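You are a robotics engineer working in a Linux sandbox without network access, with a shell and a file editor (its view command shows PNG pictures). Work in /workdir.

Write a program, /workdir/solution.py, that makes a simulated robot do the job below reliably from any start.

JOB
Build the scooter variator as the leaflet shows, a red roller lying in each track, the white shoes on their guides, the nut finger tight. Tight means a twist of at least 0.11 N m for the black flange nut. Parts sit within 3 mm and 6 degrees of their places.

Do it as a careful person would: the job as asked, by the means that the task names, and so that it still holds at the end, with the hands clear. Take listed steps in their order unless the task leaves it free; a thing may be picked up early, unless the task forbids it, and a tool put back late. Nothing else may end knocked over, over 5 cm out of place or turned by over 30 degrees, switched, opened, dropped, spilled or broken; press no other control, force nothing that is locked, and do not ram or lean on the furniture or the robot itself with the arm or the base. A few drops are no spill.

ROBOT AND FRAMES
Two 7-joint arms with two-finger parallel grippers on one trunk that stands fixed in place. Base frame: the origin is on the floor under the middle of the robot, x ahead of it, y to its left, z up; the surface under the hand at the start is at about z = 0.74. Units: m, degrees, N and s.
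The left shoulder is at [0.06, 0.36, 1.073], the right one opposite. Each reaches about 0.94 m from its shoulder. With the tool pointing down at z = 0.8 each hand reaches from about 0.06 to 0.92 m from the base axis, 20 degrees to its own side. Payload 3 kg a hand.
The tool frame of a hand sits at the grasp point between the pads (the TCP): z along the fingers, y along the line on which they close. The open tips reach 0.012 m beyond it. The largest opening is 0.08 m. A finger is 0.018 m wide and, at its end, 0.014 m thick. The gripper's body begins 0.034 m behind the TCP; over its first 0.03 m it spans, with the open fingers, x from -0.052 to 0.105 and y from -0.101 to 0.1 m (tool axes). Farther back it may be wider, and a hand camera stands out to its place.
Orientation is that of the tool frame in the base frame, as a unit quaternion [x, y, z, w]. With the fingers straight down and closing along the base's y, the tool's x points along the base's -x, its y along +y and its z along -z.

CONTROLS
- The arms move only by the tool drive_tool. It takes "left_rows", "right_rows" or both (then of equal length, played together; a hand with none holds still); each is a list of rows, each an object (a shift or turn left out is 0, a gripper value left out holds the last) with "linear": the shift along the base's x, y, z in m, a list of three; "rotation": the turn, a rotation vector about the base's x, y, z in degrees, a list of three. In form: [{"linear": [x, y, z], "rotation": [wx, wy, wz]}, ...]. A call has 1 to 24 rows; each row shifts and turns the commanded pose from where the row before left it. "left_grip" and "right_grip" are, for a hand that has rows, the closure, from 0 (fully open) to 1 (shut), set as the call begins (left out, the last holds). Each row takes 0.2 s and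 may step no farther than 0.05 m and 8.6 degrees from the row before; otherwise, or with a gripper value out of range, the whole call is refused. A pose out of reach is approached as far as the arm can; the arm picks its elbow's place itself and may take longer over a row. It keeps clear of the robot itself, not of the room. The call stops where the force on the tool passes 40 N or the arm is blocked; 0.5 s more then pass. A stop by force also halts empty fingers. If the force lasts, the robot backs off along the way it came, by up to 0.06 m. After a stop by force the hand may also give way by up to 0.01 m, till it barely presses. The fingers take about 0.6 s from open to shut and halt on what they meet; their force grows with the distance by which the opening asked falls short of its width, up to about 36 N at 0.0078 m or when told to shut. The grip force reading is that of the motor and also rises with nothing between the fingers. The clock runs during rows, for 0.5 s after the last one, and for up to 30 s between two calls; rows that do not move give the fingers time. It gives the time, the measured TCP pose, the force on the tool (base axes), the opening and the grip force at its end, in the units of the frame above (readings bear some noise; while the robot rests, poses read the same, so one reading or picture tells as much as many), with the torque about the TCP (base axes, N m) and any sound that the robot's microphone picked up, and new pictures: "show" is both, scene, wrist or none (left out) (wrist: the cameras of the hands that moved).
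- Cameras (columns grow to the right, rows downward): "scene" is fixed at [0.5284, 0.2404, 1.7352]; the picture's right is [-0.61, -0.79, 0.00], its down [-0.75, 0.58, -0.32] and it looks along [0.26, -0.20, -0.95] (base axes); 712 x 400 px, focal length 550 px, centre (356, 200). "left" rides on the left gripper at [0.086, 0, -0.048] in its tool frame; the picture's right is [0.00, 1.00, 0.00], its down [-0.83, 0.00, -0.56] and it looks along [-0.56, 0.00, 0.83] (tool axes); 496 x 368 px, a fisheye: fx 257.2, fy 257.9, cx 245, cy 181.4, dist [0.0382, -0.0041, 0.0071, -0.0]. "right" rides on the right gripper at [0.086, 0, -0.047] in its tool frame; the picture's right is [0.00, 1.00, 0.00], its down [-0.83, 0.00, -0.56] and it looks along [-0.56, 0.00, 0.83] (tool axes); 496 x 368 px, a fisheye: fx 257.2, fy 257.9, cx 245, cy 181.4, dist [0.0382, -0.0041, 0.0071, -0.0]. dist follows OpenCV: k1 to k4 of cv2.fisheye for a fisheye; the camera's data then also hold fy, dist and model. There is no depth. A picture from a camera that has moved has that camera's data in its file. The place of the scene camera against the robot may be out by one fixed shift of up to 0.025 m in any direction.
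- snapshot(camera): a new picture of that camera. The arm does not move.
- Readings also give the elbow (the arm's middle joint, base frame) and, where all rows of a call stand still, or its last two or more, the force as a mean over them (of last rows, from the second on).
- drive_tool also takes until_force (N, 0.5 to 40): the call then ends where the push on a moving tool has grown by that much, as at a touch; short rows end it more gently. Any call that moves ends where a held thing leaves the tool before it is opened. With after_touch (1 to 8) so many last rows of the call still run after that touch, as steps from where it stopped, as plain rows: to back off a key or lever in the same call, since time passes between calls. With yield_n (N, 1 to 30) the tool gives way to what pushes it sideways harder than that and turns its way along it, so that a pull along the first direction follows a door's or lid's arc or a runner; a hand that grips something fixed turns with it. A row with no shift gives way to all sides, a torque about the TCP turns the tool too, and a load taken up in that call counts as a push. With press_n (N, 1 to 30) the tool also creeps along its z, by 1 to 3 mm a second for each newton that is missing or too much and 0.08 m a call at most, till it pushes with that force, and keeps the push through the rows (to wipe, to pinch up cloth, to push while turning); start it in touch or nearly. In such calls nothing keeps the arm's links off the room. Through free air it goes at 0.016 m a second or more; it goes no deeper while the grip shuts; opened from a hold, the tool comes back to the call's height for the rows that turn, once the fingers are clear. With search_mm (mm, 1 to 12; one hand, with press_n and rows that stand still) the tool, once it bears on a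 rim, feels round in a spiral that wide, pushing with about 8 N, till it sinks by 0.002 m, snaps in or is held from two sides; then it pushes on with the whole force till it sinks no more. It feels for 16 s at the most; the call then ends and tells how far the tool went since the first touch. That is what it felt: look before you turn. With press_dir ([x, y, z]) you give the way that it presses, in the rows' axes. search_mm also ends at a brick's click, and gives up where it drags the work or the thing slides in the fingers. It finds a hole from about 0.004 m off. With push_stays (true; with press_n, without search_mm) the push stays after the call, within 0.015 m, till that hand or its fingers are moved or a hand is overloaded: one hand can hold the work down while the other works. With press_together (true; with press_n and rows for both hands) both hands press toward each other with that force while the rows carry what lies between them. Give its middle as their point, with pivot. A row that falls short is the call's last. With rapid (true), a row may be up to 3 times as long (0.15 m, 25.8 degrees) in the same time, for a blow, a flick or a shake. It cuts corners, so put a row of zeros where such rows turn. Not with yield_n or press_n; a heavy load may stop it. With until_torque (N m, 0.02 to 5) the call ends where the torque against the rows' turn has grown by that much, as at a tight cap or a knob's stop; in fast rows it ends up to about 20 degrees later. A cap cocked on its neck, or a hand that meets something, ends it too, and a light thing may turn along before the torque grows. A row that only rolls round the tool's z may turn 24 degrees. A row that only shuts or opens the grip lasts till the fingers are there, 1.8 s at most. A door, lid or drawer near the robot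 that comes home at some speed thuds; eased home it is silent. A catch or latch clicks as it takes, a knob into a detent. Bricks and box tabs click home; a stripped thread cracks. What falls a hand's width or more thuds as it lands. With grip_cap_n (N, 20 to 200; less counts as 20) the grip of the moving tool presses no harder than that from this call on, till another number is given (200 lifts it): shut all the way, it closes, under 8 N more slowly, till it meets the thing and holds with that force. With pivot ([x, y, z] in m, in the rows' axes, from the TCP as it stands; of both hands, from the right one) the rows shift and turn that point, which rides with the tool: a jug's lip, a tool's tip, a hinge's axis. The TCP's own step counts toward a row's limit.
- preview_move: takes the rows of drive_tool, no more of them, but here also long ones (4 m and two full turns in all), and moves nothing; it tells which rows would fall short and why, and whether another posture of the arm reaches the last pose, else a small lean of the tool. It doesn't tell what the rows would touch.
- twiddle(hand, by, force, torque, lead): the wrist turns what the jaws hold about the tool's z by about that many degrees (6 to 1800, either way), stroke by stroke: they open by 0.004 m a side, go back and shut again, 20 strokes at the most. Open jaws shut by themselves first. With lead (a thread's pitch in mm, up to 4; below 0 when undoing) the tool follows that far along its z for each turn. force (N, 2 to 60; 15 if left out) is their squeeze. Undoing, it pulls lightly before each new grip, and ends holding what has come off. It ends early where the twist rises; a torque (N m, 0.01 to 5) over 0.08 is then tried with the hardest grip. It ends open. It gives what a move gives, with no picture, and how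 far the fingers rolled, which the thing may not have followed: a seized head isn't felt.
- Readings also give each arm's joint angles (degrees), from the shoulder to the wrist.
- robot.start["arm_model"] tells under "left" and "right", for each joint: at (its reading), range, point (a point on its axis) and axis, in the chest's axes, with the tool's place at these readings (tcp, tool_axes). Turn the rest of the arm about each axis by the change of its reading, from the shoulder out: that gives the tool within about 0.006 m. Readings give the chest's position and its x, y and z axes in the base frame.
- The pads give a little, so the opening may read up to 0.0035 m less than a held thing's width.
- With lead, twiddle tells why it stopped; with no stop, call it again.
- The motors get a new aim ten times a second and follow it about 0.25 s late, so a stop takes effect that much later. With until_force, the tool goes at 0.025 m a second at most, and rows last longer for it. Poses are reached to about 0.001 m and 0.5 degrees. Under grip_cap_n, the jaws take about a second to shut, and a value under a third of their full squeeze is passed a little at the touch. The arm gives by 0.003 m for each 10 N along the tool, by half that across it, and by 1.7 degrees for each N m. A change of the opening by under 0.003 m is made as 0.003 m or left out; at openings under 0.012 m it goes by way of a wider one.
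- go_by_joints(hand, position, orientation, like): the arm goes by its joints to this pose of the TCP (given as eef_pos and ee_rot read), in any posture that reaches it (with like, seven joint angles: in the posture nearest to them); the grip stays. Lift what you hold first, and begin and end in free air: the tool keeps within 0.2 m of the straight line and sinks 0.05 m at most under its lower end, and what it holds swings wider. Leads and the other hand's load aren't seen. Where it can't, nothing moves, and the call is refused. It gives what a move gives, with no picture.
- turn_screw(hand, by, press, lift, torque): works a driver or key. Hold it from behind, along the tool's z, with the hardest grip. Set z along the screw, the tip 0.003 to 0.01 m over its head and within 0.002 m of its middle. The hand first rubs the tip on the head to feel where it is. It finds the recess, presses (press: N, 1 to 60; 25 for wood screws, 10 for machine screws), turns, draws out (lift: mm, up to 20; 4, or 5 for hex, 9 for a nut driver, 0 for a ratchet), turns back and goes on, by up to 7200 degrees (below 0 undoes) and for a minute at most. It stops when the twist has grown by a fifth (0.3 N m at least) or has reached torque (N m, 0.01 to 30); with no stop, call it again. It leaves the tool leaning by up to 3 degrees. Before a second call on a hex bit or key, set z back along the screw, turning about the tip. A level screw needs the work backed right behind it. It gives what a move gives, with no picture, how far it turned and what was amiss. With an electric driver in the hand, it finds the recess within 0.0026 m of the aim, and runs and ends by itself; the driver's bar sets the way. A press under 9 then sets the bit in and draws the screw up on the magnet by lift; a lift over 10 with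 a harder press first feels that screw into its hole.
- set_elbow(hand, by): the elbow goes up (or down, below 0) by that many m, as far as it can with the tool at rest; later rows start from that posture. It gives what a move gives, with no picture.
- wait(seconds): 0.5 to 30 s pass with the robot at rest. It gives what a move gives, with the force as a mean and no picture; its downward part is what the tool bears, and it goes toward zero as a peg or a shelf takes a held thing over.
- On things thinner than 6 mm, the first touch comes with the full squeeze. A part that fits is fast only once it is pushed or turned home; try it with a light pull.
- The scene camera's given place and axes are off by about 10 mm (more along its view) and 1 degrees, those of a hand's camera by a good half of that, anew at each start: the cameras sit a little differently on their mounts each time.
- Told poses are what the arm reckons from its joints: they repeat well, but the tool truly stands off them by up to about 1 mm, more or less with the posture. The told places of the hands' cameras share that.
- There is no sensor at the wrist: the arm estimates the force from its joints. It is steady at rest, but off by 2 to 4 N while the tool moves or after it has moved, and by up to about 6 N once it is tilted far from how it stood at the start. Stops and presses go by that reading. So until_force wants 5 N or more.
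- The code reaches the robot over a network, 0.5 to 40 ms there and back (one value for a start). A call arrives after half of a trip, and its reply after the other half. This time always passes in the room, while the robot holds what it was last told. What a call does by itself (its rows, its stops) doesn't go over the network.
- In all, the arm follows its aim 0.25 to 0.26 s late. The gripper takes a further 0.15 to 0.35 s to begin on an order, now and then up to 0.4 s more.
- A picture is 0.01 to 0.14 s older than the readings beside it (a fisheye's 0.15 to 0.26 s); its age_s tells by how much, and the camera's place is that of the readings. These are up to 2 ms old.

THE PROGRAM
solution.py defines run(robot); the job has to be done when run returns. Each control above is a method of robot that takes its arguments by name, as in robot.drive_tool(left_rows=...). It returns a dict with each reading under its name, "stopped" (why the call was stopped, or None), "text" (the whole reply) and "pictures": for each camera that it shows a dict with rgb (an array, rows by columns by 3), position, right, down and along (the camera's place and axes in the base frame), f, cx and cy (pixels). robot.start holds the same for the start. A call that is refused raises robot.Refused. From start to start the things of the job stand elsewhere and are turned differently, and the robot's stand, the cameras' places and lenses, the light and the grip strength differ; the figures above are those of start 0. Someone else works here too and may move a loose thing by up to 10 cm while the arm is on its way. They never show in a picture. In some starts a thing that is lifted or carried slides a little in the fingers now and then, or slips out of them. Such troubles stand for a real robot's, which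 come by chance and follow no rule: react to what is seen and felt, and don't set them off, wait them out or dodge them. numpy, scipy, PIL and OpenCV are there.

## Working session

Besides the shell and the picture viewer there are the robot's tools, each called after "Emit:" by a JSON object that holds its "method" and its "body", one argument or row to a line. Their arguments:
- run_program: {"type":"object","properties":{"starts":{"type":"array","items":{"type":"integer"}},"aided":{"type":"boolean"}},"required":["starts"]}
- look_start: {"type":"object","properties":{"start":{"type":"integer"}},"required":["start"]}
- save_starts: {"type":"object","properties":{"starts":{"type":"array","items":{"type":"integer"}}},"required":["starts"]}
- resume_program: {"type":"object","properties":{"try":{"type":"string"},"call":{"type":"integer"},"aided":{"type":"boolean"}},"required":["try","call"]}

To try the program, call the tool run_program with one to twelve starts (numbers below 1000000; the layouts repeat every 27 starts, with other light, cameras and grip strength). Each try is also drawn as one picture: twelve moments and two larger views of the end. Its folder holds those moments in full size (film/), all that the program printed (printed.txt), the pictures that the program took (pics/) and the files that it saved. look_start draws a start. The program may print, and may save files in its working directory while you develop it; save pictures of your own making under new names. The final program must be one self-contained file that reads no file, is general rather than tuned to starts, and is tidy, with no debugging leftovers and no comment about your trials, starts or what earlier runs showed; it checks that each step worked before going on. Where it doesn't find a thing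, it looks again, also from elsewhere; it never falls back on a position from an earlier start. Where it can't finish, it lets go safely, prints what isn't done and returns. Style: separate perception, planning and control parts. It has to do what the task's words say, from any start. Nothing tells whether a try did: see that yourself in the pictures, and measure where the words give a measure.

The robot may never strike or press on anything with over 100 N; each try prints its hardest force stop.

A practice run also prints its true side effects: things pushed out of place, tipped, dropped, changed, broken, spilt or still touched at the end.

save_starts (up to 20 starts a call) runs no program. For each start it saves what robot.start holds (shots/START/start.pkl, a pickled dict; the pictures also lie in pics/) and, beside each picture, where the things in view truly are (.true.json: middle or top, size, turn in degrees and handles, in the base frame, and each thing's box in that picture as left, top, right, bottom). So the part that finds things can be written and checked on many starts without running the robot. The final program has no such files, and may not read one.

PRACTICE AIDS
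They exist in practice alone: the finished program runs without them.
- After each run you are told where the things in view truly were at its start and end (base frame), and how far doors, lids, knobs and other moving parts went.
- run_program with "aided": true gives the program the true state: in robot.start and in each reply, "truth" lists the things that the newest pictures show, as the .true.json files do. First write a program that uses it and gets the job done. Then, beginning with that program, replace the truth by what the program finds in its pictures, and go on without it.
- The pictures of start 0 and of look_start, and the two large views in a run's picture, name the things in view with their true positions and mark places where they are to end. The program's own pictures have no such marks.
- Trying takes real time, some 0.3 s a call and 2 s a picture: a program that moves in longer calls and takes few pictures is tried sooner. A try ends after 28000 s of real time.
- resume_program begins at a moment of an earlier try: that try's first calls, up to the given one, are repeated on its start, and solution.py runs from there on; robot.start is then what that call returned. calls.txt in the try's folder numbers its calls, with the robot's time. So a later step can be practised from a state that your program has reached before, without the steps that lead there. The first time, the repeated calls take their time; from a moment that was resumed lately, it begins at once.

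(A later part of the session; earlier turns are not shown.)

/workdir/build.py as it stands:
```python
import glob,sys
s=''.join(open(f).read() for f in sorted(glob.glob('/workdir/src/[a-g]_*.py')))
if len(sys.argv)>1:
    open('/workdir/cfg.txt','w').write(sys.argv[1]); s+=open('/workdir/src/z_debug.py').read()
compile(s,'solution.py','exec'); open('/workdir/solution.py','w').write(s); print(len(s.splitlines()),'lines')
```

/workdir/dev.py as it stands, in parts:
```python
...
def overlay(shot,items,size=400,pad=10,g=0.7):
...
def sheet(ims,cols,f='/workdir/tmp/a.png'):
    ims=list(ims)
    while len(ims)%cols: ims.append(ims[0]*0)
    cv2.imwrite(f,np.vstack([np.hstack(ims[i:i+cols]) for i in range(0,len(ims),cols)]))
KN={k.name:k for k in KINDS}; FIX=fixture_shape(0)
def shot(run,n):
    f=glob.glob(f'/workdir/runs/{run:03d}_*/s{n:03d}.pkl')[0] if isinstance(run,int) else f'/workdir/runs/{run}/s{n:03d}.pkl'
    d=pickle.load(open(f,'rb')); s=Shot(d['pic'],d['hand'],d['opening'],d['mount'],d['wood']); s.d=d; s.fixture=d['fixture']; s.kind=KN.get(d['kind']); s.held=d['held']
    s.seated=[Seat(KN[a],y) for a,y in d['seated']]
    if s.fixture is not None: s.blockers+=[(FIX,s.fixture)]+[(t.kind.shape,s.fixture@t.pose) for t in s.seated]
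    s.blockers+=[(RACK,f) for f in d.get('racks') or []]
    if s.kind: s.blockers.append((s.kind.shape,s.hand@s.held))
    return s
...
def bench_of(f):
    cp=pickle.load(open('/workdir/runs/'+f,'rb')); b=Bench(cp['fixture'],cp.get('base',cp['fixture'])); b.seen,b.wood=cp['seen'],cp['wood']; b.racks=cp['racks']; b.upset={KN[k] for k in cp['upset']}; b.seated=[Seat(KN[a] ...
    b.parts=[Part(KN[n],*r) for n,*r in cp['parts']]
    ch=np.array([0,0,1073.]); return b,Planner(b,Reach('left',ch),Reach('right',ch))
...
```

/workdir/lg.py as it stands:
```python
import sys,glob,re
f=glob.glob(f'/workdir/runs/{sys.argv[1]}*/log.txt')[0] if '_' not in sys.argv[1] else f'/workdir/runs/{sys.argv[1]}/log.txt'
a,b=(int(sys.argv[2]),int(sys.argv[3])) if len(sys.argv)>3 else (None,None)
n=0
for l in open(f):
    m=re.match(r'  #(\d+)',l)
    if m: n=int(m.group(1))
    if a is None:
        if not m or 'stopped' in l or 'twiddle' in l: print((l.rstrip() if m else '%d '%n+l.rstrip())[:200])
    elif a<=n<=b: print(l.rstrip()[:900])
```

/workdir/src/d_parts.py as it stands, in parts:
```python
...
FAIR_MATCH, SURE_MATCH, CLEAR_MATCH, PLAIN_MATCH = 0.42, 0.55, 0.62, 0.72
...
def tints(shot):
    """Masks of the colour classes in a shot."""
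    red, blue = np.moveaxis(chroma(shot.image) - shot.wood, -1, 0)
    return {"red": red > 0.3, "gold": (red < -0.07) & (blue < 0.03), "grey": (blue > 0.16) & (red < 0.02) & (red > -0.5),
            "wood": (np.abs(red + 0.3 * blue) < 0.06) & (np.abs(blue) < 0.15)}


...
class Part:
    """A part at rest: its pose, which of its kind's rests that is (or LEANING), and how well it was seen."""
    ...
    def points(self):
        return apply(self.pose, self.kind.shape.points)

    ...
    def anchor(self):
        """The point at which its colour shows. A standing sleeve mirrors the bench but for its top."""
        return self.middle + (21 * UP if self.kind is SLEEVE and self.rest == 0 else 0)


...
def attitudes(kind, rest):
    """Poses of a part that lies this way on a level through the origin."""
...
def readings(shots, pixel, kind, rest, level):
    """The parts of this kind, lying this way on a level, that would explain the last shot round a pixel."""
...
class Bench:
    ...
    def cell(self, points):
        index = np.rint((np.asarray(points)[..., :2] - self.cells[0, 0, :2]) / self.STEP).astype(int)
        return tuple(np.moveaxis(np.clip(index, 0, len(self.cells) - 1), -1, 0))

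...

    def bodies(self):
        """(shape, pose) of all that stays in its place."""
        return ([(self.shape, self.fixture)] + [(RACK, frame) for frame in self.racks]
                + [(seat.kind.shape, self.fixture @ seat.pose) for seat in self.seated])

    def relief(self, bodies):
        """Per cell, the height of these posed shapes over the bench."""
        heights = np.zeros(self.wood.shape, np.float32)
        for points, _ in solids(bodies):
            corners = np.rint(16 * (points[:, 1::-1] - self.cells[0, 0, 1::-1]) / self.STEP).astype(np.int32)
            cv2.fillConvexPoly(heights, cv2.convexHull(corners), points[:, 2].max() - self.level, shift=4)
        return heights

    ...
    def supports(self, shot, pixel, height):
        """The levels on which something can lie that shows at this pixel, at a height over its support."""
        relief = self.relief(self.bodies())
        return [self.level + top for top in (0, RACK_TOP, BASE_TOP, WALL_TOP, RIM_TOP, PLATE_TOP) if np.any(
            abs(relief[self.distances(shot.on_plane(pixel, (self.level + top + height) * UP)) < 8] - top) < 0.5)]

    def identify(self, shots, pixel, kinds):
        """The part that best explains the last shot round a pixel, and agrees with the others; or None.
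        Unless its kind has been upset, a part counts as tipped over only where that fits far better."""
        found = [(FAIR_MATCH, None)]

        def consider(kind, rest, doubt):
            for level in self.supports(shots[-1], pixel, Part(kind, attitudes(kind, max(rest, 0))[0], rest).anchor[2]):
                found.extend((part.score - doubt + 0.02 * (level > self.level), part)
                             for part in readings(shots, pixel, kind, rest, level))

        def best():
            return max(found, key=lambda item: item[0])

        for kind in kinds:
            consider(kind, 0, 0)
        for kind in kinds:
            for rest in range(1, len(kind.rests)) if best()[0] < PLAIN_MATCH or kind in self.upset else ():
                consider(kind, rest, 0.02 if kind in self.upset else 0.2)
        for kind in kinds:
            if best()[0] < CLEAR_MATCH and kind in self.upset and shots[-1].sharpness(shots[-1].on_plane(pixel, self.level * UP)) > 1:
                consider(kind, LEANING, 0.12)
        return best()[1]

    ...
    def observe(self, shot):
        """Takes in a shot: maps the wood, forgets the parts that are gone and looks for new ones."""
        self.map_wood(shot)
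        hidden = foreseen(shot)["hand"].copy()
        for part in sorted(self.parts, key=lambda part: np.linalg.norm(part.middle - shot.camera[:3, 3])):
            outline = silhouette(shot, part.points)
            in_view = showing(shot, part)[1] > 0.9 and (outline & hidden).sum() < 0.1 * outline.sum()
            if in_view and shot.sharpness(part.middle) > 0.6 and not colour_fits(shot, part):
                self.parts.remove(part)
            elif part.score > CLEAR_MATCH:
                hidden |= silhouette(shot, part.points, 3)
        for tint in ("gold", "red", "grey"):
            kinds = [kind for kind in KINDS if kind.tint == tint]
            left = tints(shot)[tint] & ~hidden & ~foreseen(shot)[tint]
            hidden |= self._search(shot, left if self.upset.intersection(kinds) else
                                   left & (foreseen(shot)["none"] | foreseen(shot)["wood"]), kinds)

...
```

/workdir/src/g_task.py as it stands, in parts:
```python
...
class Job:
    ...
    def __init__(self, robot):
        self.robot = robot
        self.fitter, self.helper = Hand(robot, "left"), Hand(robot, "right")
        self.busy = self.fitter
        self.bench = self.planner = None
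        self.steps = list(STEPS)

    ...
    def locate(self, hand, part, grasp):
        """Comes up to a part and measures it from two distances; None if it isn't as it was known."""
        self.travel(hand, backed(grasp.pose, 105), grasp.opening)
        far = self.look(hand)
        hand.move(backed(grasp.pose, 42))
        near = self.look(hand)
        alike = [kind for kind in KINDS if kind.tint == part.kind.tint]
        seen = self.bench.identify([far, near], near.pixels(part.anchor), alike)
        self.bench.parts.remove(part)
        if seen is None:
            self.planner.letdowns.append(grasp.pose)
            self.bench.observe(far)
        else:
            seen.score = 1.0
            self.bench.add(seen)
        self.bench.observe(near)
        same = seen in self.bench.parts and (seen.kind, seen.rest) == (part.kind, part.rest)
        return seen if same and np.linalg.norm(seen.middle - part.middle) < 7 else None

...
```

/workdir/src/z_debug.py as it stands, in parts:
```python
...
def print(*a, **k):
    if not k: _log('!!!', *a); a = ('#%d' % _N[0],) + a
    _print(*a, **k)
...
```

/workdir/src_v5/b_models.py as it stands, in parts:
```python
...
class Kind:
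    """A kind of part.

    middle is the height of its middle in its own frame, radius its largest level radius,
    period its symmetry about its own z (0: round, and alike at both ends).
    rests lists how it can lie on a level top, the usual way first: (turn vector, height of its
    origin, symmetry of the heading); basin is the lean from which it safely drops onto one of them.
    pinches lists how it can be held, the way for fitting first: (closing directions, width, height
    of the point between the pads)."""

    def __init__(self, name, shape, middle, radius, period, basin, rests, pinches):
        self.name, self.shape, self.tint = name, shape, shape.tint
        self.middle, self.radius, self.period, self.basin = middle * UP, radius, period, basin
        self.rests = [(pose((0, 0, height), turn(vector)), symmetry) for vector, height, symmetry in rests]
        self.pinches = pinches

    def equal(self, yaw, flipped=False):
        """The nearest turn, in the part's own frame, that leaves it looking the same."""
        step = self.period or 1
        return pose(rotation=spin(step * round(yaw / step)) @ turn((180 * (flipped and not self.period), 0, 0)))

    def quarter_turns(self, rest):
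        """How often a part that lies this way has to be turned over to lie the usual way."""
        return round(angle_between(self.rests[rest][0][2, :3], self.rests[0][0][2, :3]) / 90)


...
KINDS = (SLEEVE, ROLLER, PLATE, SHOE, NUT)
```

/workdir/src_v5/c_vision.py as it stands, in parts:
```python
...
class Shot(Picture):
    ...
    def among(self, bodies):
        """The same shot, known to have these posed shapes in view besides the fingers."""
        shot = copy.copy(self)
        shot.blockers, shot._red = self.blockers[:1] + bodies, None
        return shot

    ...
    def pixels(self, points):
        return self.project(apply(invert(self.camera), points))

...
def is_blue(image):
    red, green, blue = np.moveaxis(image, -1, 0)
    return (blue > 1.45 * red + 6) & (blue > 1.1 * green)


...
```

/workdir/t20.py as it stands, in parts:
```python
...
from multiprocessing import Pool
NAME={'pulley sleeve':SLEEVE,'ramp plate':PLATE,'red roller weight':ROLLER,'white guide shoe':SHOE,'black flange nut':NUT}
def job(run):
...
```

View /workdir/runs/025_start10/film.png

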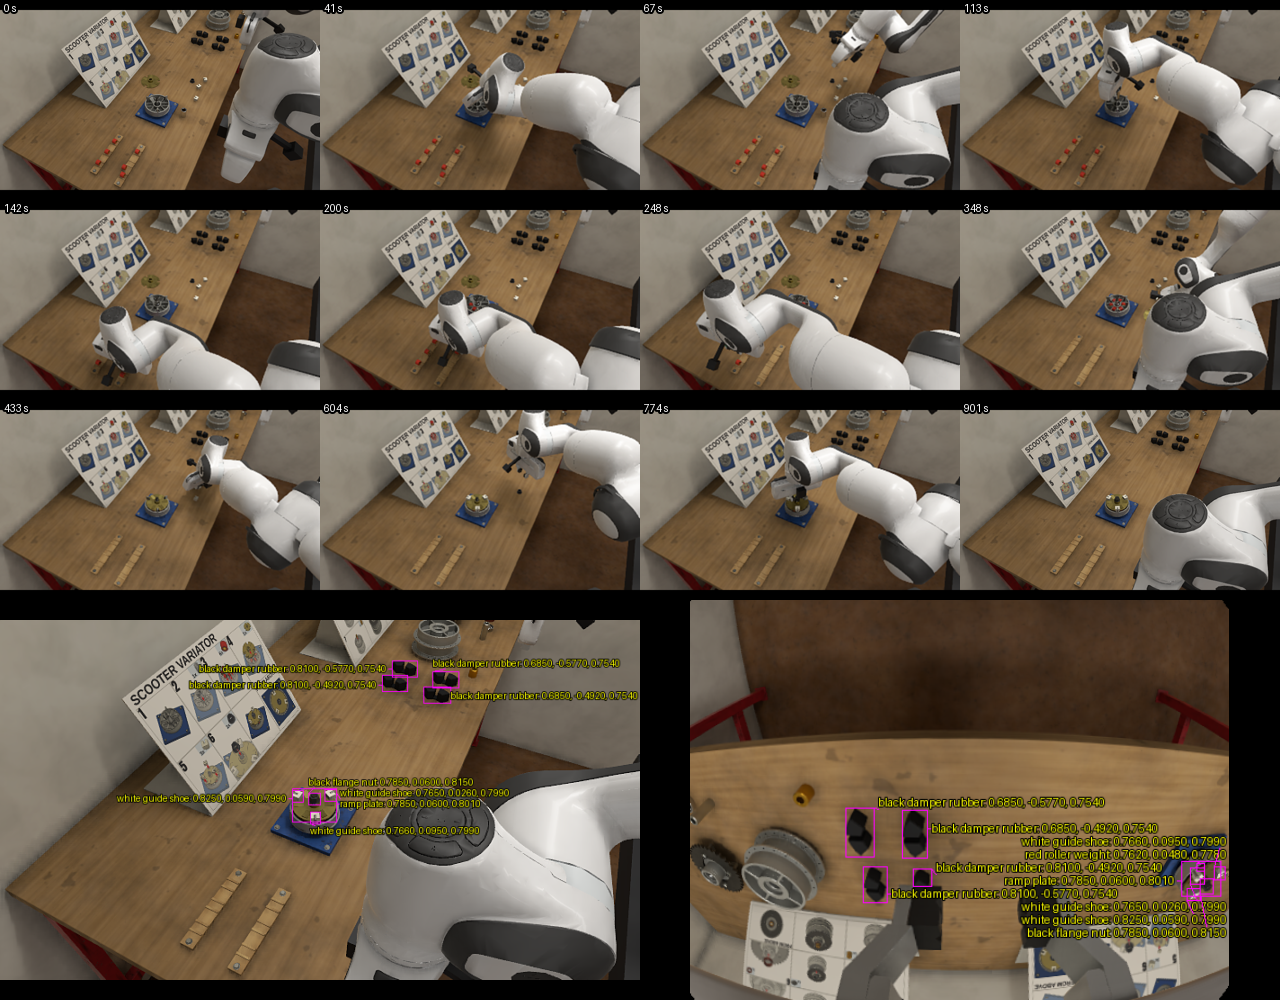

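```bash
cd /workdir; python lg.py 025_start10 | tail -52 | cut -c1-150; for s in 8 9 10 11; do grep evidence runs/025_start$s/log.txt | awk '{printf "%s%s:%s ", substr($2,1,3), $(NF-1), $NF}'; echo; tail -1 runs/025_start$s/log.txt; done
```

```text
283 pick left shoe 0 611.8 -176.1 749.8 w18 yaw -150 tilt 0 cant 0 skew 0 off 0 stretch 689
289  seen shoe 0 610.7 -176.3 749.8 0.86 true 1.3 0.3 -0.8 yaw 30
293  gripped 0.6 -0.1 0.0 / -0.0 0.0 0.0 0.84 true 1.9 0.7 -0.5 yaw 30
297  in hand -0.0 0.0 -0.0 / -0.0 0.1 0.1 0.91 true 1.0 -1.0 -0.1 yaw -121
297  fixture 0.4 0.3 0.3 / 0.0 0.1 -0.1 0.72
299  in hand -0.0 0.0 -0.0 / -0.0 0.0 0.1 0.92 true 0.8 -0.5 -0.4 yaw -121
299  fixture 0.4 0.3 -0.2 / 0.0 0.1 -0.0 0.70
305  fixture 0.2 0.5 0.0 / -0.0 0.1 -0.1 0.66
305  evidence shoe 240 1 0.82
307  fixture 0.0 -0.4 0.1 / -0.1 0.0 -0.1 0.88
309  fixture 0.5 0.3 0.2 / -0.1 0.1 -0.1 0.83
309  evidence shoe 0 2 0.85
309  evidence shoe 120 2 0.86
309  evidence shoe 240 2 0.79
309 === fit nut 0 call 309 clock 567.4
309 pick right nut 0 716.3 -179.9 745.8 w17 yaw 106 tilt 0 cant 0 skew 0 off 0 stretch 603
314  seen nut 0 715.8 -180.9 745.8 0.79 true 0.2 0.9 0.2 yaw -107
318 put right nut 0 659.8 -128.1 745.8
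  #320 r 9 til_force=6 | 659.9 -128.0 756.0 F -1.8 1.8 4.2 w16.4 stopped in row 9 (right hand): the force on the tool changed by as much as was asked;
322 pick left nut 0 659.8 -128.1 745.8 w17 yaw -120 tilt 0 cant 0 skew 0 off 0 stretch 694
327  seen nut 0 658.5 -126.6 745.9 0.81 true 1.5 -0.4 0.1 yaw -89
331  gripped 0.8 -0.0 0.0 / -0.0 0.2 -0.0 0.80 true 0.9 0.6 1.3 yaw -89
  #333 l 18 | 727.9 -23.9 827.4 F -0.8 0.2 1.8 w0.0 stopped in row 10 (left hand): the held thing left the tool; the commanded pose is now the
333 !!! Setback: the nut slipped out of the fingers.
333 === recover nut 0 call 333 clock 615.3
337  fixture 0.1 0.7 0.1 / 0.0 0.0 0.0 0.83
339  fixture -0.1 -0.4 0.5 / 0.1 0.1 -0.1 0.71
339  evidence nut 0 2 0.30
341 inspect 727.9 -23.9 827.4 230
341 known: nut1(717,-39,747)0.83 sle1(839,11,752)0.72 sle1(735,115,752)0.69 nut-1(721,59,761)0.72
341 === fit nut 0 call 341 clock 629.2
341 pick left nut 1 716.8 -38.9 746.7 w24 yaw 54 tilt -20 cant 0 skew 0 off 0 stretch 688
346  seen nut 0 716.5 -39.5 745.8 0.74 true 1.5 0.5 0.2 yaw -34
346 pick left nut 0 716.5 -39.5 745.8 w17 yaw 58 tilt 0 cant 0 skew 0 off 0 stretch 689
350  seen nut 0 716.5 -39.5 745.8 0.78 true 1.5 0.5 0.2 yaw -34
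354  gripped -0.1 0.0 -0.0 / 0.0 0.0 -0.0 0.69 true 1.5 -0.0 1.3 yaw -34
357  in hand -0.0 -0.1 0.0 / -0.0 0.1 0.0 0.85 true 1.3 0.5 1.3 yaw -90
357  fixture 0.5 -0.1 -0.0 / 0.0 -0.0 -0.1 0.78
359  in hand -0.0 -0.0 0.0 / 0.0 0.0 0.0 0.78 true 0.8 0.3 1.3 yaw -90
359  fixture 0.9 0.1 -0.0 / -0.0 -0.1 0.0 0.79
  #361 l 3 til_force=7 | 783.8 59.9 832.3 F 0.6 -1.2 2.5 w16.4 stopped in row 3 (left hand): the force on the tool changed by as much as was asked; th
  #362 l twiddle by=1800 force=20 torque=0.3 lead=1.25 | 784.2 59.9 829.0 F -0.9 0.0 0.6 w26.8
  #363 l twiddle by=1800 force=20 torque=0.3 lead=1.25 | 784.5 59.6 826.1 F 0.2 -0.8 0.9 w26.4
  #364 l twiddle by=1800 force=20 torque=0.3 lead=1.25 | 784.4 59.1 825.6 F -0.7 0.6 1.0 w27.2 the twist at the wrist rose to the torque asked for
368  fixture 0.0 -0.7 0.2 / -0.0 0.1 0.1 0.75
368  evidence nut 0 1 0.80
370  fixture -0.2 -0.4 0.3 / 0.1 0.0 -0.1 0.74
378  fixture -0.1 0.8 0.0 / -0.0 0.0 -0.0 0.85
380  fixture -0.3 -0.4 0.3 / 0.1 0.1 -0.1 0.74
380  evidence nut 0 2 0.69
380 !!! The variator is built and its nut is tight.
381 end; real time 480 clock 900.6
sle1:0.45 sle2:0.81 sle2:0.76 rol1:0.97 rol1:0.96 rol1:0.99 rol1:0.98 rol1:0.00 rol2:0.86 rol1:0.95 rol2:0.85 rol2:0.80 rol2:0.89 rol2:0.80 rol2:0.80 rol2:0.93 ram1:0.71 ram2:0.75 sho1:0.74 sho1:0.85 sho1:0.84 sho2:0.81 sho2:0.83 sho2:0.81 nut1:0.76 nut2:0.63 
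end; real time 430 clock 872.3
sle1:0.59 sle2:0.79 rol1:0.97 rol1:0.97 rol1:0.99 rol1:0.97 rol1:0.00 rol2:0.90 rol1:0.97 rol2:0.86 rol2:0.83 rol2:0.89 rol2:0.81 rol2:0.81 rol2:0.94 ram1:0.74 ram2:0.76 sho1:0.68 sho1:0.80 sho1:0.78 sho2:0.86 sho2:0.84 sho2:0.80 nut1:0.81 nut2:0.72 
end; real time 450 clock 876.1
sle1:0.57 sle2:0.79 rol1:0.96 rol1:0.98 rol1:0.98 rol1:0.97 rol1:0.00 rol2:0.91 rol1:0.95 rol2:0.88 rol2:0.82 rol2:0.89 rol2:0.82 rol2:0.81 rol2:0.93 ram1:0.76 ram2:0.80 sho1:0.68 sho1:0.89 sho1:0.82 sho2:0.85 sho2:0.86 sho2:0.79 nut2:0.30 nut1:0.80 nut2:0.69 
end; real time 480 clock 900.6
sle1:0.62 sle2:0.80 rol1:0.95 rol1:0.96 rol1:0.99 rol1:0.98 rol1:0.00 rol2:0.91 rol1:0.99 rol2:0.88 rol2:0.82 rol2:0.90 rol2:0.82 rol2:0.79 rol2:0.94 ram1:0.80 ram2:0.84 sho1:0.80 sho1:0.94 sho1:0.88 sho2:0.85 sho2:0.86 sho2:0.79 nut1:0.84 nut2:0.70 
end; real time 414 clock 874.1
```

```bash
cd /workdir; cat > t23.py <<'EOF'
from dev import *
import sys
run,n,cp=sys.argv[1],int(sys.argv[2]),int(sys.argv[3])
s=shot(run,n); B,P=bench_of(f'{run}/cp{cp:03d}.pkl'); s=s.among([])
ims=[overlay(s,[(B.shape,B.fixture)],500,25)]
ims.append(overlay(s,[(p.kind.shape,p.pose) for p in B.parts],500,25))
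sheet(ims,2)
EOF
python t23.py 025_start10 341 341
```

```text
(no output)
```

View /workdir/tmp/a.png

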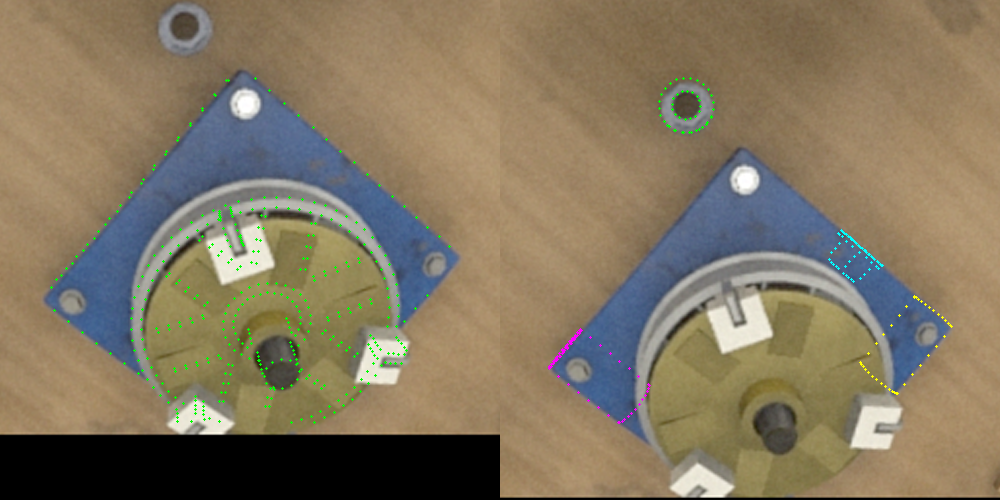

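```bash
cd /workdir; cat > ed.py <<'EOF'
def sub(f,a,b):
    f='/workdir/src/'+[n for n in __import__('os').listdir('/workdir/src') if n.startswith(f)][0]
    s=open(f).read(); assert s.count(a)==1,(f,a,s.count(a)); open(f,'w').write(s.replace(a,b))
EOF
python - <<'EOF'
from ed import sub
sub('d','''    return {"red": red > 0.3, "gold": (red < -0.07) & (blue < 0.03), "grey": (blue > 0.16) & (red < 0.02) & (red > -0.5),
''','''    return {"red": red > 0.3, "gold": (red < -0.07) & (blue < 0.03),
            "grey": (blue > 0.16) & (red < 0.02) & (red > -0.5) & ~is_blue(shot.image),
''')
sub('d','''        found = [(FAIR_MATCH, None)]

        def consider(kind, rest, doubt):
            for level in self.supports(shots[-1], pixel, Part(kind, attitudes(kind, max(rest, 0))[0], rest).anchor[2]):
                found.extend((part.score - doubt + 0.02 * (level > self.level), part)
                             for part in readings(shots, pixel, kind, rest, level))
''','''        found, floor = [(FAIR_MATCH, None)], self.level + self.relief(self.bodies())

        def consider(kind, rest, doubt):
            for level in self.supports(shots[-1], pixel, Part(kind, attitudes(kind, max(rest, 0))[0], rest).anchor[2]):
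                found.extend((part.score - doubt + 0.02 * (level > self.level), part)
                             for part in readings(shots, pixel, kind, rest, level)
                             if np.mean(part.points[:, 2] < floor[self.cell(part.points)] - 3) < 0.12)
''')
sub('d','''    def bodies(self):''','''    def loose_kinds(self, tint):
        """The kinds of this colour of which not all parts are seated."""
        return [kind for kind in KINDS if kind.tint == tint and sum(seat.kind is kind for seat in self.seated) < kind.count]

    def bodies(self):''')
sub('d','kinds = [kind for kind in KINDS if kind.tint == tint]','kinds = self.loose_kinds(tint)')
sub('g','''        alike = [kind for kind in KINDS if kind.tint == part.kind.tint]
        seen = self.bench.identify([far, near], near.pixels(part.anchor), alike)
''','''        seen = self.bench.identify([far, near], near.pixels(part.anchor), self.bench.loose_kinds(part.kind.tint))
''')
sub('b','''    """A kind of part.

''','''    """A kind of part, of which the variator takes count pieces.

''')
sub('b','''    def __init__(self, name, shape, middle, radius, period, basin, rests, pinches):
        self.name, self.shape, self.tint = name, shape, shape.tint
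''','''    def __init__(self, name, count, shape, middle, radius, period, basin, rests, pinches):
        self.name, self.count, self.shape, self.tint = name, count, shape, shape.tint
''')
for n,c in (('sleeve',1),('roller',6),('ramp plate',1),('shoe',3),('nut',1)): sub('b','Kind("%s", '%n,'Kind("%s", %d, '%(n,c))
EOF
cat > t24.py <<'EOF'
# redo an observe on a recorded shot, from the checkpoint before it
from dev import *
import sys
def redo(run,n,draw=True):
    s=shot(run,n); cps=sorted(int(f[-7:-4]) for f in glob.glob(f'runs/{run}/cp*.pkl')); B,P=bench_of(f'{run}/cp{max(c for c in cps if c<n):03d}.pkl')
    B.seated=s.seated; B.upset={KN[k] for k in s.d['upset']}; B.parts=[Part(KN[a],*r) for a,*r in s.d['parts']]
    s=s.among(B.bodies()); t0=time.time(); B.observe(s)
    print(run,n,'%.1fs'%(time.time()-t0),*['%s%s(%s)%.2f'%(p.kind.name[:3],p.rest or '',','.join('%.0f'%v for v in p.middle),p.score) for p in B.parts])
    return B,s
if __name__=='__main__':
    for n in sys.argv[2:]: redo(sys.argv[1],int(n))
EOF
export OMP_NUM_THREADS=1; python t24.py 025_start10 341;  python t20.py 025_start8 025_start9 025_start10 025_start11 | cut -c1-260; python build.py "{'attempts':4,'drops':{'sle':1,'rol':1,'ram':1,'sho':2,'nut':1},'p':0.6}"
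```

```text
025_start10 341 5.7s nut1(717,-39,747)0.83
025_start8 13s R(855.6,329.6,89.9)0.68 R(755.9,329.5,90.2)0.69 sle:0.69/1 ram:0.62/3 rol:0.73/2 rol:0.75/1 rol:0.74/2 rol:0.70/1 rol:0.71/1 rol:0.72/1 sho:0.68/2 sho:0.64/2 sho:0.61/2 nut:0.73/2 FALSE 
025_start9 11s R(854.6,330.8,90.3)0.72 R(755.0,330.8,89.7)0.70 sle:0.70/1 ram:0.63/4 rol:0.72/1 rol:0.77/1 rol:0.73/1 rol:0.72/2 rol:0.67/2 rol:0.71/1 sho:0.68/3 sho:0.62/2 sho:0.65/2 nut:0.82/2 FALSE 
025_start10 12s R(754.6,329.5,90.2)0.74 R(854.7,329.3,90.0)0.64 sle:0.64/2 ram:0.74/5 rol:0.74/1 rol:0.80/0 rol:0.76/0 rol:0.67/2 rol:0.71/1 rol:0.67/1 sho:0.66/1 sho:0.60/1 sho:0.62/1 nut:0.76/0 FALSE 
025_start11 9s R(854.3,330.2,90.2)0.73 R(754.8,329.5,89.7)0.73 sle:0.75/1 ram:0.83/4 rol:0.77/1 rol:0.76/1 rol:0.77/1 rol:0.71/1 rol:0.75/1 rol:0.72/1 sho:0.67/2 sho:0.68/2 sho:0.68/2 nut:0.78/1 FALSE 
2134 lines
```

Emit:
{"method": "run_program", "body": {
  "starts": [0,1,12,13],
  "aided": true
}}

```text
start 0: the program ran to its end; ended at 3554 s after 1564 calls; force stops 0; side effects: none; picture: runs/026_start0/film.png
truly, at the start (base frame, m): pulley sleeve middle [0.665, -0.001, 0.761], turned -65.0 degrees; ramp plate middle [0.869, -0.165, 0.747], turned -63.0 degrees; red roller weight middle [0.755, 0.38, 0.757], turned -90.0 degrees; red roller weight middle [0.755, 0.33, 0.757], turned -90.0 degrees; red roller weight middle [0.755, 0.28, 0.757], turned -90.0 degrees; red roller weight middle [0.855, 0.38, 0.757], turned -90.0 degrees; red roller weight middle [0.848, 0.33, 0.757], turned -90.0 degrees; red roller weight middle [0.855, 0.28, 0.757], turned -90.0 degrees; white guide shoe middle [0.679, -0.193, 0.749], turned -14.0 degrees; white guide shoe middle [0.664, -0.239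, 0.749], turned 26.0 degrees; white guide shoe middle [0.741, -0.312, 0.749], turned 25.0 degrees; black flange nut middle [0.91, -0.28, 0.746], turned -77.0 degrees
truly, at the end (base frame, m): pulley sleeve middle [0.785, 0.06, 0.773], turned 83.0 degrees; ramp plate middle [0.869, -0.165, 0.747], turned -63.0 degrees; red roller weight middle [0.763, 0.073, 0.778], turned -30.0 degrees; red roller weight middle [0.808, 0.073, 0.778], turned -150.0 degrees; red roller weight middle [0.786, 0.086, 0.778], turned -90.0 degrees; red roller weight middle [0.785, 0.034, 0.778], turned -90.0 degrees; red roller weight middle [0.762, 0.048, 0.778], turned 30.0 degrees; red roller weight middle [0.644, 0.287, 0.747], turned -2.0 degrees; white guide shoe middle [0.679, -0.193, 0.749], turned -14.0 degrees; white guide shoe middle [0.664, -0.239, 0.749], turned 26.0 degrees; white guide shoe middle [0.741, -0.312, 0.749], turned 25.0 degrees; black flange nut middle [0.91, -0.28, 0.746], turned -77.0 degrees; black damper rubber middle [0.685, -0.492, 0.754], turned -90.0 degrees; black damper rubber middle [0.685, -0.577, 0.754], turned -90.0 degrees; black damper rubber middle [0.81, -0.492, 0.754], turned -90.0 degrees; black damper rubber middle [0.81, -0.577, 0.754], turned -90.0 degrees
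#49 Setback: the sleeve slipped out of the fingers.
#80 Setback: the fingers missed the sleeve.
#137 Setback: the sleeve didn't come within reach.
#249 Setback: the roller slipped out of the fingers.
#496 Setback: the roller didn't come within reach.
#618 Setback: the roller slipped out of the fingers.
#751 Setback: the roller didn't come within reach.
#888 Setback: the roller didn't come within reach.
#1023 Setback: the roller didn't come within reach.
#1158 Setback: the roller didn't come within reach.
#1293 Setback: the roller didn't come within reach.
#1427 Setback: the roller didn't come within reach.
#1563 Setback: the roller didn't come within reach.
#1563 Giving up, as the roller step keeps going wrong. Not done: roller (1 of 6 not in place), ramp plate (1 of 1 not in place), shoe (3 of 3 not in place), nut (1 of 1 not in place), tightening the nut.

start 1: the program ran to its end; ended at 1065 s after 256 calls; force stops 0; side effects: none; picture: runs/026_start1/film.png
truly, at the start (base frame, m): pulley sleeve middle [0.767, -0.12, 0.761], turned -127.0 degrees; ramp plate middle [0.901, -0.122, 0.747], turned -83.0 degrees; red roller weight middle [0.759, 0.351, 0.757], turned 90.0 degrees; red roller weight middle [0.755, 0.33, 0.757], turned -90.0 degrees; red roller weight middle [0.763, 0.304, 0.757], turned -90.0 degrees; red roller weight middle [0.851, 0.38, 0.757], turned -90.0 degrees; red roller weight middle [0.855, 0.33, 0.757], turned -90.0 degrees; red roller weight middle [0.855, 0.28, 0.757], turned -90.0 degrees; white guide shoe middle [0.691, -0.11, 0.749], turned 5.0 degrees; white guide shoe middle [0.72, -0.23, 0.749], turned 28.0 degrees; white guide shoe middle [0.653, -0.206, 0.749], turned 24.0 degrees; black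 flange nut middle [0.793, -0.207, 0.746], turned -92.0 degrees
truly, at the end (base frame, m): pulley sleeve middle [0.689, 0.017, 0.752], turned -76.0 degrees; ramp plate middle [0.901, -0.122, 0.747], turned -83.0 degrees; red roller weight middle [0.759, 0.351, 0.757], turned 90.0 degrees; red roller weight middle [0.755, 0.33, 0.757], turned -90.0 degrees; red roller weight middle [0.763, 0.304, 0.757], turned -90.0 degrees; red roller weight middle [0.851, 0.38, 0.757], turned -90.0 degrees; red roller weight middle [0.855, 0.33, 0.757], turned -90.0 degrees; red roller weight middle [0.855, 0.28, 0.757], turned -90.0 degrees; white guide shoe middle [0.703, -0.109, 0.749], turned 3.0 degrees; white guide shoe middle [0.72, -0.23, 0.749], turned 28.0 degrees; white guide shoe middle [0.653, -0.206, 0.749], turned 24.0 degrees; black flange nut middle [0.793, -0.207, 0.746], turned -92.0 degrees; black damper rubber middle [0.685, -0.492, 0.754], turned -90.0 degrees; black damper rubber middle [0.685, -0.577, 0.754], turned -90.0 degrees; black damper rubber middle [0.81, -0.492, 0.754], turned -90.0 degrees; black damper rubber middle [0.81, -0.577, 0.754], turned -90.0 degrees
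#60 Setback: the sleeve slipped out of the fingers.
#93 Setback: the fingers missed the sleeve.
#151 Setback: the fingers missed the sleeve.
#204 Setback: the fingers missed the sleeve.
#255 Setback: the sleeve didn't come within reach.
#255 Giving up, as the sleeve step keeps going wrong. Not done: sleeve (1 of 1 not in place), roller (6 of 6 not in place), ramp plate (1 of 1 not in place), shoe (3 of 3 not in place), nut (1 of 1 not in place), tightening the nut.

start 12: the program ran to its end; ended at 2225 s after 361 calls; force stops 0; side effects: va sleeve on the floor; picture: runs/026_start12/film.png
truly, at the start (base frame, m): pulley sleeve middle [0.703, -0.114, 0.761], turned -114.0 degrees; ramp plate middle [0.893, -0.172, 0.747], turned -75.0 degrees; red roller weight middle [0.755, 0.38, 0.757], turned -90.0 degrees; red roller weight middle [0.757, 0.33, 0.757], turned -90.0 degrees; red roller weight middle [0.755, 0.28, 0.757], turned -90.0 degrees; red roller weight middle [0.855, 0.38, 0.757], turned -90.0 degrees; red roller weight middle [0.855, 0.33, 0.757], turned -90.0 degrees; red roller weight middle [0.855, 0.28, 0.757], turned -90.0 degrees; white guide shoe middle [0.768, -0.071, 0.749], turned 7.0 degrees; white guide shoe middle [0.705, -0.174, 0.749], turned 18.0 degrees; white guide shoe middle [0.845, -0.288, 0.749], turned -13.0 degrees; black flange nut middle [0.806, -0.177, 0.746], turned -85.0 degrees
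truly, at the end (base frame, m): pulley sleeve middle [0.216, 0.148, 0.012], turned -117.0 degrees; ramp plate middle [0.893, -0.172, 0.747], turned -75.0 degrees; red roller weight middle [0.755, 0.38, 0.757], turned -90.0 degrees; red roller weight middle [0.757, 0.33, 0.757], turned -90.0 degrees; red roller weight middle [0.755, 0.28, 0.757], turned -90.0 degrees; red roller weight middle [0.855, 0.38, 0.757], turned -90.0 degrees; red roller weight middle [0.855, 0.33, 0.757], turned -90.0 degrees; red roller weight middle [0.855, 0.28, 0.757], turned -90.0 degrees; white guide shoe middle [0.768, -0.071, 0.749], turned 7.0 degrees; white guide shoe middle [0.705, -0.174, 0.749], turned 18.0 degrees; white guide shoe middle [0.845, -0.288, 0.749], turned -13.0 degrees; black flange nut middle [0.806, -0.177, 0.746], turned -85.0 degrees; black damper rubber middle [0.685, -0.492, 0.754], turned -90.0 degrees; black damper rubber middle [0.685, -0.577, 0.754], turned -90.0 degrees; black damper rubber middle [0.81, -0.492, 0.754], turned -90.0 degrees; black damper rubber middle [0.81, -0.577, 0.754], turned -90.0 degrees
#53 Setback: the sleeve slipped out of the fingers.
#105 Setback: the sleeve didn't come within reach.
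#175 Setback: the sleeve didn't come within reach.
#249 Setback: the sleeve didn't come within reach.
#360 Setback: the sleeve didn't come within reach.
#360 Giving up, as the sleeve step keeps going wrong. Not done: sleeve (1 of 1 not in place), roller (6 of 6 not in place), ramp plate (1 of 1 not in place), shoe (3 of 3 not in place), nut (1 of 1 not in place), tightening the nut.

start 13: the program ran to its end; ended at 2296 s after 372 calls; force stops 0; side effects: none; picture: runs/026_start13/film.png
truly, at the start (base frame, m): pulley sleeve middle [0.705, -0.043, 0.761], turned -81.0 degrees; ramp plate middle [0.849, -0.114, 0.747], turned -81.0 degrees; red roller weight middle [0.754, 0.38, 0.757], turned -90.0 degrees; red roller weight middle [0.755, 0.299, 0.757], turned -91.0 degrees; red roller weight middle [0.755, 0.28, 0.757], turned -90.0 degrees; red roller weight middle [0.853, 0.38, 0.757], turned -90.0 degrees; red roller weight middle [0.85, 0.33, 0.757], turned -90.0 degrees; red roller weight middle [0.855, 0.28, 0.757], turned -90.0 degrees; white guide shoe middle [0.668, -0.151, 0.749], turned -3.0 degrees; white guide shoe middle [0.745, -0.141, 0.749], turned 18.0 degrees; white guide shoe middle [0.717, -0.224, 0.749], turned -3.0 degrees; black flange nut middle [0.898, -0.253, 0.746], turned -97.0 degrees
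truly, at the end (base frame, m): pulley sleeve middle [0.76, 0.06, 0.794], turned 7.0 degrees; ramp plate middle [0.849, -0.114, 0.747], turned -81.0 degrees; red roller weight middle [0.754, 0.38, 0.757], turned -90.0 degrees; red roller weight middle [0.755, 0.299, 0.757], turned -91.0 degrees; red roller weight middle [0.755, 0.28, 0.757], turned -90.0 degrees; red roller weight middle [0.853, 0.38, 0.757], turned -90.0 degrees; red roller weight middle [0.85, 0.33, 0.757], turned -90.0 degrees; red roller weight middle [0.855, 0.28, 0.757], turned -90.0 degrees; white guide shoe middle [0.668, -0.151, 0.749], turned -3.0 degrees; white guide shoe middle [0.745, -0.141, 0.749], turned 18.0 degrees; white guide shoe middle [0.717, -0.224, 0.749], turned -3.0 degrees; black flange nut middle [0.898, -0.253, 0.746], turned -97.0 degrees; black damper rubber middle [0.685, -0.492, 0.754], turned -90.0 degrees; black damper rubber middle [0.685, -0.577, 0.754], turned -90.0 degrees; black damper rubber middle [0.81, -0.492, 0.754], turned -90.0 degrees; black damper rubber middle [0.81, -0.577, 0.754], turned -90.0 degrees
#50 Setback: the sleeve slipped out of the fingers.
#110 Setback: the sleeve didn't come within reach.
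#173 Setback: the left hand fell short of its aim.
#261 Setback: the sleeve didn't come within reach.
#371 Setback: the sleeve didn't come within reach.
#371 Giving up, as the sleeve step keeps going wrong. Not done: sleeve (1 of 1 not in place), roller (6 of 6 not in place), ramp plate (1 of 1 not in place), shoe (3 of 3 not in place), nut (1 of 1 not in place), tightening the nut.
```

```bash
cd /workdir; python lg.py 026_start0 | sed -n 1,62p | cut -c1-170
```

```text
34 known: rol(847,329,757)0.76 rol(854,279,757)0.72 rol(854,379,757)0.69 rol(755,379,757)0.75 rol(755,329,757)0.77 rol(755,279,757)0.77 sle(664,-0,761)0.72 ram(870,-165,7
34 === fit sleeve 0 call 34 clock 78.1
34 pick left sleeve 0 664.3 -0.4 761.1 w24 yaw -180 tilt 0 cant 0 skew 0 off 0 stretch 621
41  seen sleeve 0 664.3 -1.4 761.1 0.65 true 0.7 0.4 -0.1 yaw -65
45  gripped -0.0 -0.1 -0.0 / -0.0 0.0 0.0 0.58 true 1.0 0.4 -0.6 yaw -65
46 *** DROP at row 4 of 24
49 !!! Setback: the sleeve slipped out of the fingers.
49 === recover sleeve 0 call 49 clock 106.4
53  fixture 0.4 -0.0 0.5 / 0.1 -0.0 0.0 0.82
55  fixture -0.1 -0.2 0.1 / 0.1 0.0 0.0 0.80
55  evidence sleeve 0 2 0.00
57 inspect 699.6 16.1 814.9 230
57 known: rol(847,329,757)0.76 rol(854,279,757)0.72 rol(854,379,757)0.69 rol(755,379,757)0.75 rol(755,329,757)0.77 rol(755,279,757)0.77 ram(870,-165,743)0.70 nut(912,-280
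57 === fit sleeve 0 call 57 clock 117.3
57 pick left sleeve 1 734.2 110.1 762.1 w42 yaw -76 tilt 0 cant 0 skew 16 off -6 stretch 634
61  seen sleeve 1 734.4 127.5 762.1 0.61 true -172.4 -264.5 -10.1 yaw -136
61 pick left sleeve 1 734.4 127.5 762.1 w24 yaw -175 tilt 52 cant 0 skew 0 off 8 stretch 543
65  seen sleeve 1 735.4 117.8 762.1 0.50 true -173.4 -254.8 -10.1 yaw -136
65 pick left sleeve -1 784.8 117.3 804.8 w24 yaw -83 tilt 0 cant 0 skew 0 off 0 stretch 683
69  seen sleeve 1 798.0 108.4 801.0 0.56 true -236.0 -245.4 -49.0 yaw -136
69 pick left sleeve 1 798.0 108.4 801.0 w24 yaw -154 tilt 0 cant 0 skew 0 off 0 stretch 694
73  seen nothing
73 pick left sleeve 1 735.4 117.8 762.1 w42 yaw -90 tilt 0 cant -12 skew 0 off -6 stretch 597
77  seen sleeve 1 734.8 122.8 762.1 0.61 true -172.8 -259.8 -10.1 yaw -136
80 !!! Setback: the fingers missed the sleeve.
80 === recover sleeve 0 call 80 clock 247.1
84  fixture 0.5 0.3 0.2 / 0.1 0.0 0.0 0.83
86  fixture -0.1 -0.2 0.0 / 0.1 0.1 -0.0 0.78
86  evidence sleeve 0 2 0.00
88 inspect 732.3 129.1 774.8 230
88 known: rol(847,329,757)0.76 rol(854,279,757)0.72 rol(854,379,757)0.69 rol(755,379,757)0.75 rol(755,329,757)0.77 rol(755,279,757)0.77 ram(870,-165,743)0.70 nut(912,-280
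88 === fit sleeve 0 call 88 clock 258.0
88 pick left sleeve -1 837.1 118.3 765.4 w24 yaw 3 tilt -16 cant 12 skew 0 off 6 stretch 676
93  seen nothing
93 pick right sleeve -1 722.3 37.6 802.6 w24 yaw 205 tilt 52 cant 0 skew 0 off 0 stretch 588
99  seen nothing
99 pick left sleeve 1 734.8 122.8 762.1 w42 yaw 89 tilt 0 cant 0 skew 0 off 6 stretch 632
105  seen nothing
105 pick left sleeve -1 743.0 38.9 807.4 w42 yaw -89 tilt -10 cant 0 skew 0 off 0 stretch 689
110  seen nothing
110 pick left sleeve -1 742.4 84.3 804.4 w42 yaw -90 tilt 0 cant 0 skew 0 off 0 stretch 676
114  seen nothing
114 pick left sleeve 1 740.0 69.3 801.0 w42 yaw 30 tilt 0 cant 0 skew 0 off 0 stretch 654
118  seen sleeve -1 749.4 71.4 783.8 0.57 true -187.4 -208.4 -31.8 yaw -136
118 pick right sleeve -1 749.4 71.4 783.8 w42 yaw 40 tilt -16 cant 0 skew -16 off 0 stretch 676
123  seen nothing
123 pick left sleeve -1 730.2 110.6 766.5 w24 yaw -41 tilt -10 cant 0 skew 0 off 0 stretch 602
128  seen nothing
128 pick left sleeve -1 799.8 134.9 769.0 w24 yaw -105 tilt -16 cant -12 skew 0 off -6 stretch 615
132  seen nothing
132 pick left sleeve -1 829.0 125.5 773.5 w24 yaw 90 tilt 20 cant 0 skew 0 off 0 stretch 706
137  seen nothing
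137 !!! Setback: the sleeve didn't come within reach.
137 === recover sleeve 0 call 137 clock 563.2
141  fixture -0.4 -0.4 0.2 / -0.0 0.0 0.0 0.83
143  fixture 0.0 0.5 0.0 / -0.1 -0.0 -0.0 0.84
143  evidence sleeve 0 2 0.00
146 inspect 828.5 141.7 820.5 230
146 known: rol(847,329,757)0.76 rol(854,279,757)0.72 rol(854,379,757)0.69 rol(755,379,757)0.75 rol(755,329,757)0.77 rol(755,279,757)0.77 ram(870,-165,743)0.70 nut(912,-28
146 === fit sleeve 0 call 146 clock 601.4
146 pick left sleeve -1 826.0 47.8 804.2 w42 yaw -75 tilt -16 cant 0 skew 16 off 0 stretch 694
150  seen nothing
```

```bash
cd /workdir; python lg.py 026_start1 | sed -n 8,50p | cut -c1-170; echo; python lg.py 026_start13 | sed -n 6,40p | cut -c1-170
```

```text
52  seen sleeve 0 663.0 -44.5 762.7 0.65 true -1.0 -1.5 -1.7 yaw -128
56  gripped -0.2 0.1 -0.0 / -0.0 -0.1 0.0 0.60 true 0.1 -0.8 -2.0 yaw -128
57 *** DROP at row 10 of 21
60 !!! Setback: the sleeve slipped out of the fingers.
60 === recover sleeve 0 call 60 clock 128.1
64  fixture -0.3 -0.0 -0.0 / 0.1 -0.2 -0.0 0.85
66  fixture -0.4 -0.7 -0.2 / 0.2 -0.1 0.0 0.81
66  evidence sleeve 0 2 0.00
68 inspect 741.8 24.0 864.4 230
68 known: rol(854,331,759)0.73 rol(764,305,759)0.80 rol(755,330,759)0.78 rol(759,352,759)0.76 rol(854,281,759)0.71 rol(851,381,759)0.68 ram(900,-121,745)0.63 nut(792,-205
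68 === fit sleeve 0 call 68 clock 140.1
68 pick left sleeve -1 742.2 92.7 806.0 w24 yaw -177 tilt 52 cant 0 skew 0 off 8 stretch 545
72  seen shoe 5 751.6 79.8 792.5 0.60 true -60.6 -189.8 -43.5 yaw 5
72 pick left sleeve 1 801.4 83.3 802.7 w24 yaw -61 tilt -32 cant 12 skew 0 off -6 stretch 663
77  seen nothing
77 pick left sleeve 1 819.1 46.8 802.7 w42 yaw -160 tilt 20 cant 0 skew -10 off 0 stretch 690
81  seen sleeve -1 823.3 66.5 788.6 0.52 true -134.3 -45.5 -36.6 yaw -76
81 pick left sleeve -1 805.2 98.4 808.9 w24 yaw -61 tilt -20 cant 0 skew 0 off 0 stretch 653
85  seen nothing
85 pick right sleeve 1 689.1 22.4 753.8 w42 yaw 89 tilt 0 cant 12 skew -16 off 0 stretch 623
90  seen sleeve 1 688.3 20.4 753.8 0.61 true 0.7 0.6 -1.8 yaw -76
93 !!! Setback: the fingers missed the sleeve.
93 === recover sleeve 0 call 93 clock 279.8
99  fixture -0.1 -0.4 0.2 / 0.1 -0.1 0.0 0.84
101  fixture -0.2 -0.7 0.2 / 0.1 -0.1 -0.0 0.79
101  evidence sleeve 0 2 0.00
103 inspect 685.4 20.9 766.4 230
103 known: rol(854,331,759)0.73 rol(764,305,759)0.80 rol(755,330,759)0.78 rol(759,352,759)0.76 rol(854,281,759)0.71 rol(851,381,759)0.68 ram(900,-121,745)0.63 sho(720,-22
103 === fit sleeve 0 call 103 clock 299.7
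103 pick left sleeve -1 825.1 120.6 773.9 w24 yaw 91 tilt 52 cant 0 skew 0 off 8 stretch 699
108  seen sleeve -1 832.4 118.8 763.3 0.65 true -143.4 -101.8 -11.3 yaw -76
108 pick left sleeve -1 832.4 118.8 763.3 w42 yaw -107 tilt -16 cant 0 skew -16 off -6 stretch 695
113  seen sleeve -1 832.5 127.2 767.0 0.56 true -143.5 -110.2 -15.0 yaw -76
113 pick left sleeve -1 832.5 127.2 767.0 w42 yaw -91 tilt -20 cant 0 skew 0 off 0 stretch 694
117  seen nothing
117 pick left sleeve -1 813.0 120.2 774.4 w24 yaw -101 tilt -10 cant 0 skew 0 off 0 stretch 696
121  seen nothing
121 pick right sleeve -1 734.1 5.9 766.2 w42 yaw 84 tilt 0 cant -12 skew 0 off -6 stretch 693
126  seen sleeve -1 736.8 -2.6 765.0 0.63 true -47.8 19.6 -13.0 yaw -76
126 pick right sleeve -1 736.8 -2.6 765.0 w42 yaw 88 tilt -20 cant 0 skew 0 off 0 stretch 670
130  seen nothing
130 pick right sleeve -1 808.4 -8.3 775.3 w24 yaw 83 tilt -20 cant 0 skew 0 off 0 stretch 697
134  seen nothing

47 *** DROP at row 20 of 24
50 !!! Setback: the sleeve slipped out of the fingers.
50 === recover sleeve 0 call 50 clock 107.9
54  fixture 0.4 0.1 -0.1 / 0.1 0.1 0.1 0.79
56  fixture 0.1 -0.3 0.2 / 0.0 0.1 -0.0 0.73
56  evidence sleeve 0 2 0.00
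58 inspect 770.7 38.0 878.8 230
58 known: rol(756,299,757)0.74 rol(756,279,757)0.68 rol(855,279,757)0.72 rol(850,330,757)0.74 rol(853,379,757)0.71 rol(755,379,757)0.76 ram(850,-113,743)0.72 sho(745,-140
58 === fit sleeve 0 call 58 clock 120.7
58 pick left sleeve -1 813.4 77.0 802.9 w24 yaw -4 tilt -16 cant 0 skew 0 off 0 stretch 659
62  seen nothing
62 pick left sleeve -1 811.9 27.6 807.3 w24 yaw -180 tilt 10 cant 0 skew 0 off 0 stretch 703
67  seen sleeve 1 811.6 32.5 794.0 0.60 true -51.6 27.5 -0.0 yaw 7
67 pick right sleeve 1 750.9 52.3 801.2 w24 yaw 119 tilt 0 cant 12 skew 0 off 6 stretch 678
74  seen sleeve 1 762.8 61.1 794.0 0.42 true -2.8 -1.1 -0.0 yaw 7
74 pick right sleeve -1 730.9 93.5 805.7 w24 yaw 146 tilt 52 cant 0 skew 0 off 8 stretch 688
78  seen nothing
78 pick left sleeve -1 753.6 104.8 805.1 w42 yaw 16 tilt 0 cant 12 skew 16 off 6 stretch 644
84  seen nothing
84 pick left sleeve -1 796.2 104.9 803.7 w42 yaw 20 tilt -10 cant 0 skew 20 off 0 stretch 679
88  seen nothing
88 pick right sleeve -1 733.4 54.3 801.4 w24 yaw 182 tilt 52 cant 0 skew 0 off 8 stretch 609
94  seen nothing
94 pick left sleeve -1 731.6 119.6 765.7 w42 yaw -77 tilt -32 cant 0 skew 16 off 6 stretch 565
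100  seen nothing
100 pick left sleeve 1 731.3 100.1 801.2 w24 yaw -179 tilt 52 cant 0 skew 0 off 8 stretch 535
104  seen sleeve 1 735.4 115.1 762.3 0.48 true 24.6 -55.1 31.7 yaw 7
104 pick right sleeve -1 710.7 75.1 769.2 w24 yaw -7 tilt -20 cant 0 skew 0 off 0 stretch 624
110  seen nothing
110 !!! Setback: the sleeve didn't come within reach.
110 === recover sleeve 0 call 110 clock 468.7
116  fixture 0.3 0.1 -0.3 / 0.1 0.0 0.1 0.76
118  fixture 0.1 -0.8 -0.2 / 0.1 0.1 -0.0 0.70
118  evidence sleeve 0 2 0.00
120 inspect 694.0 60.0 815.9 230
```

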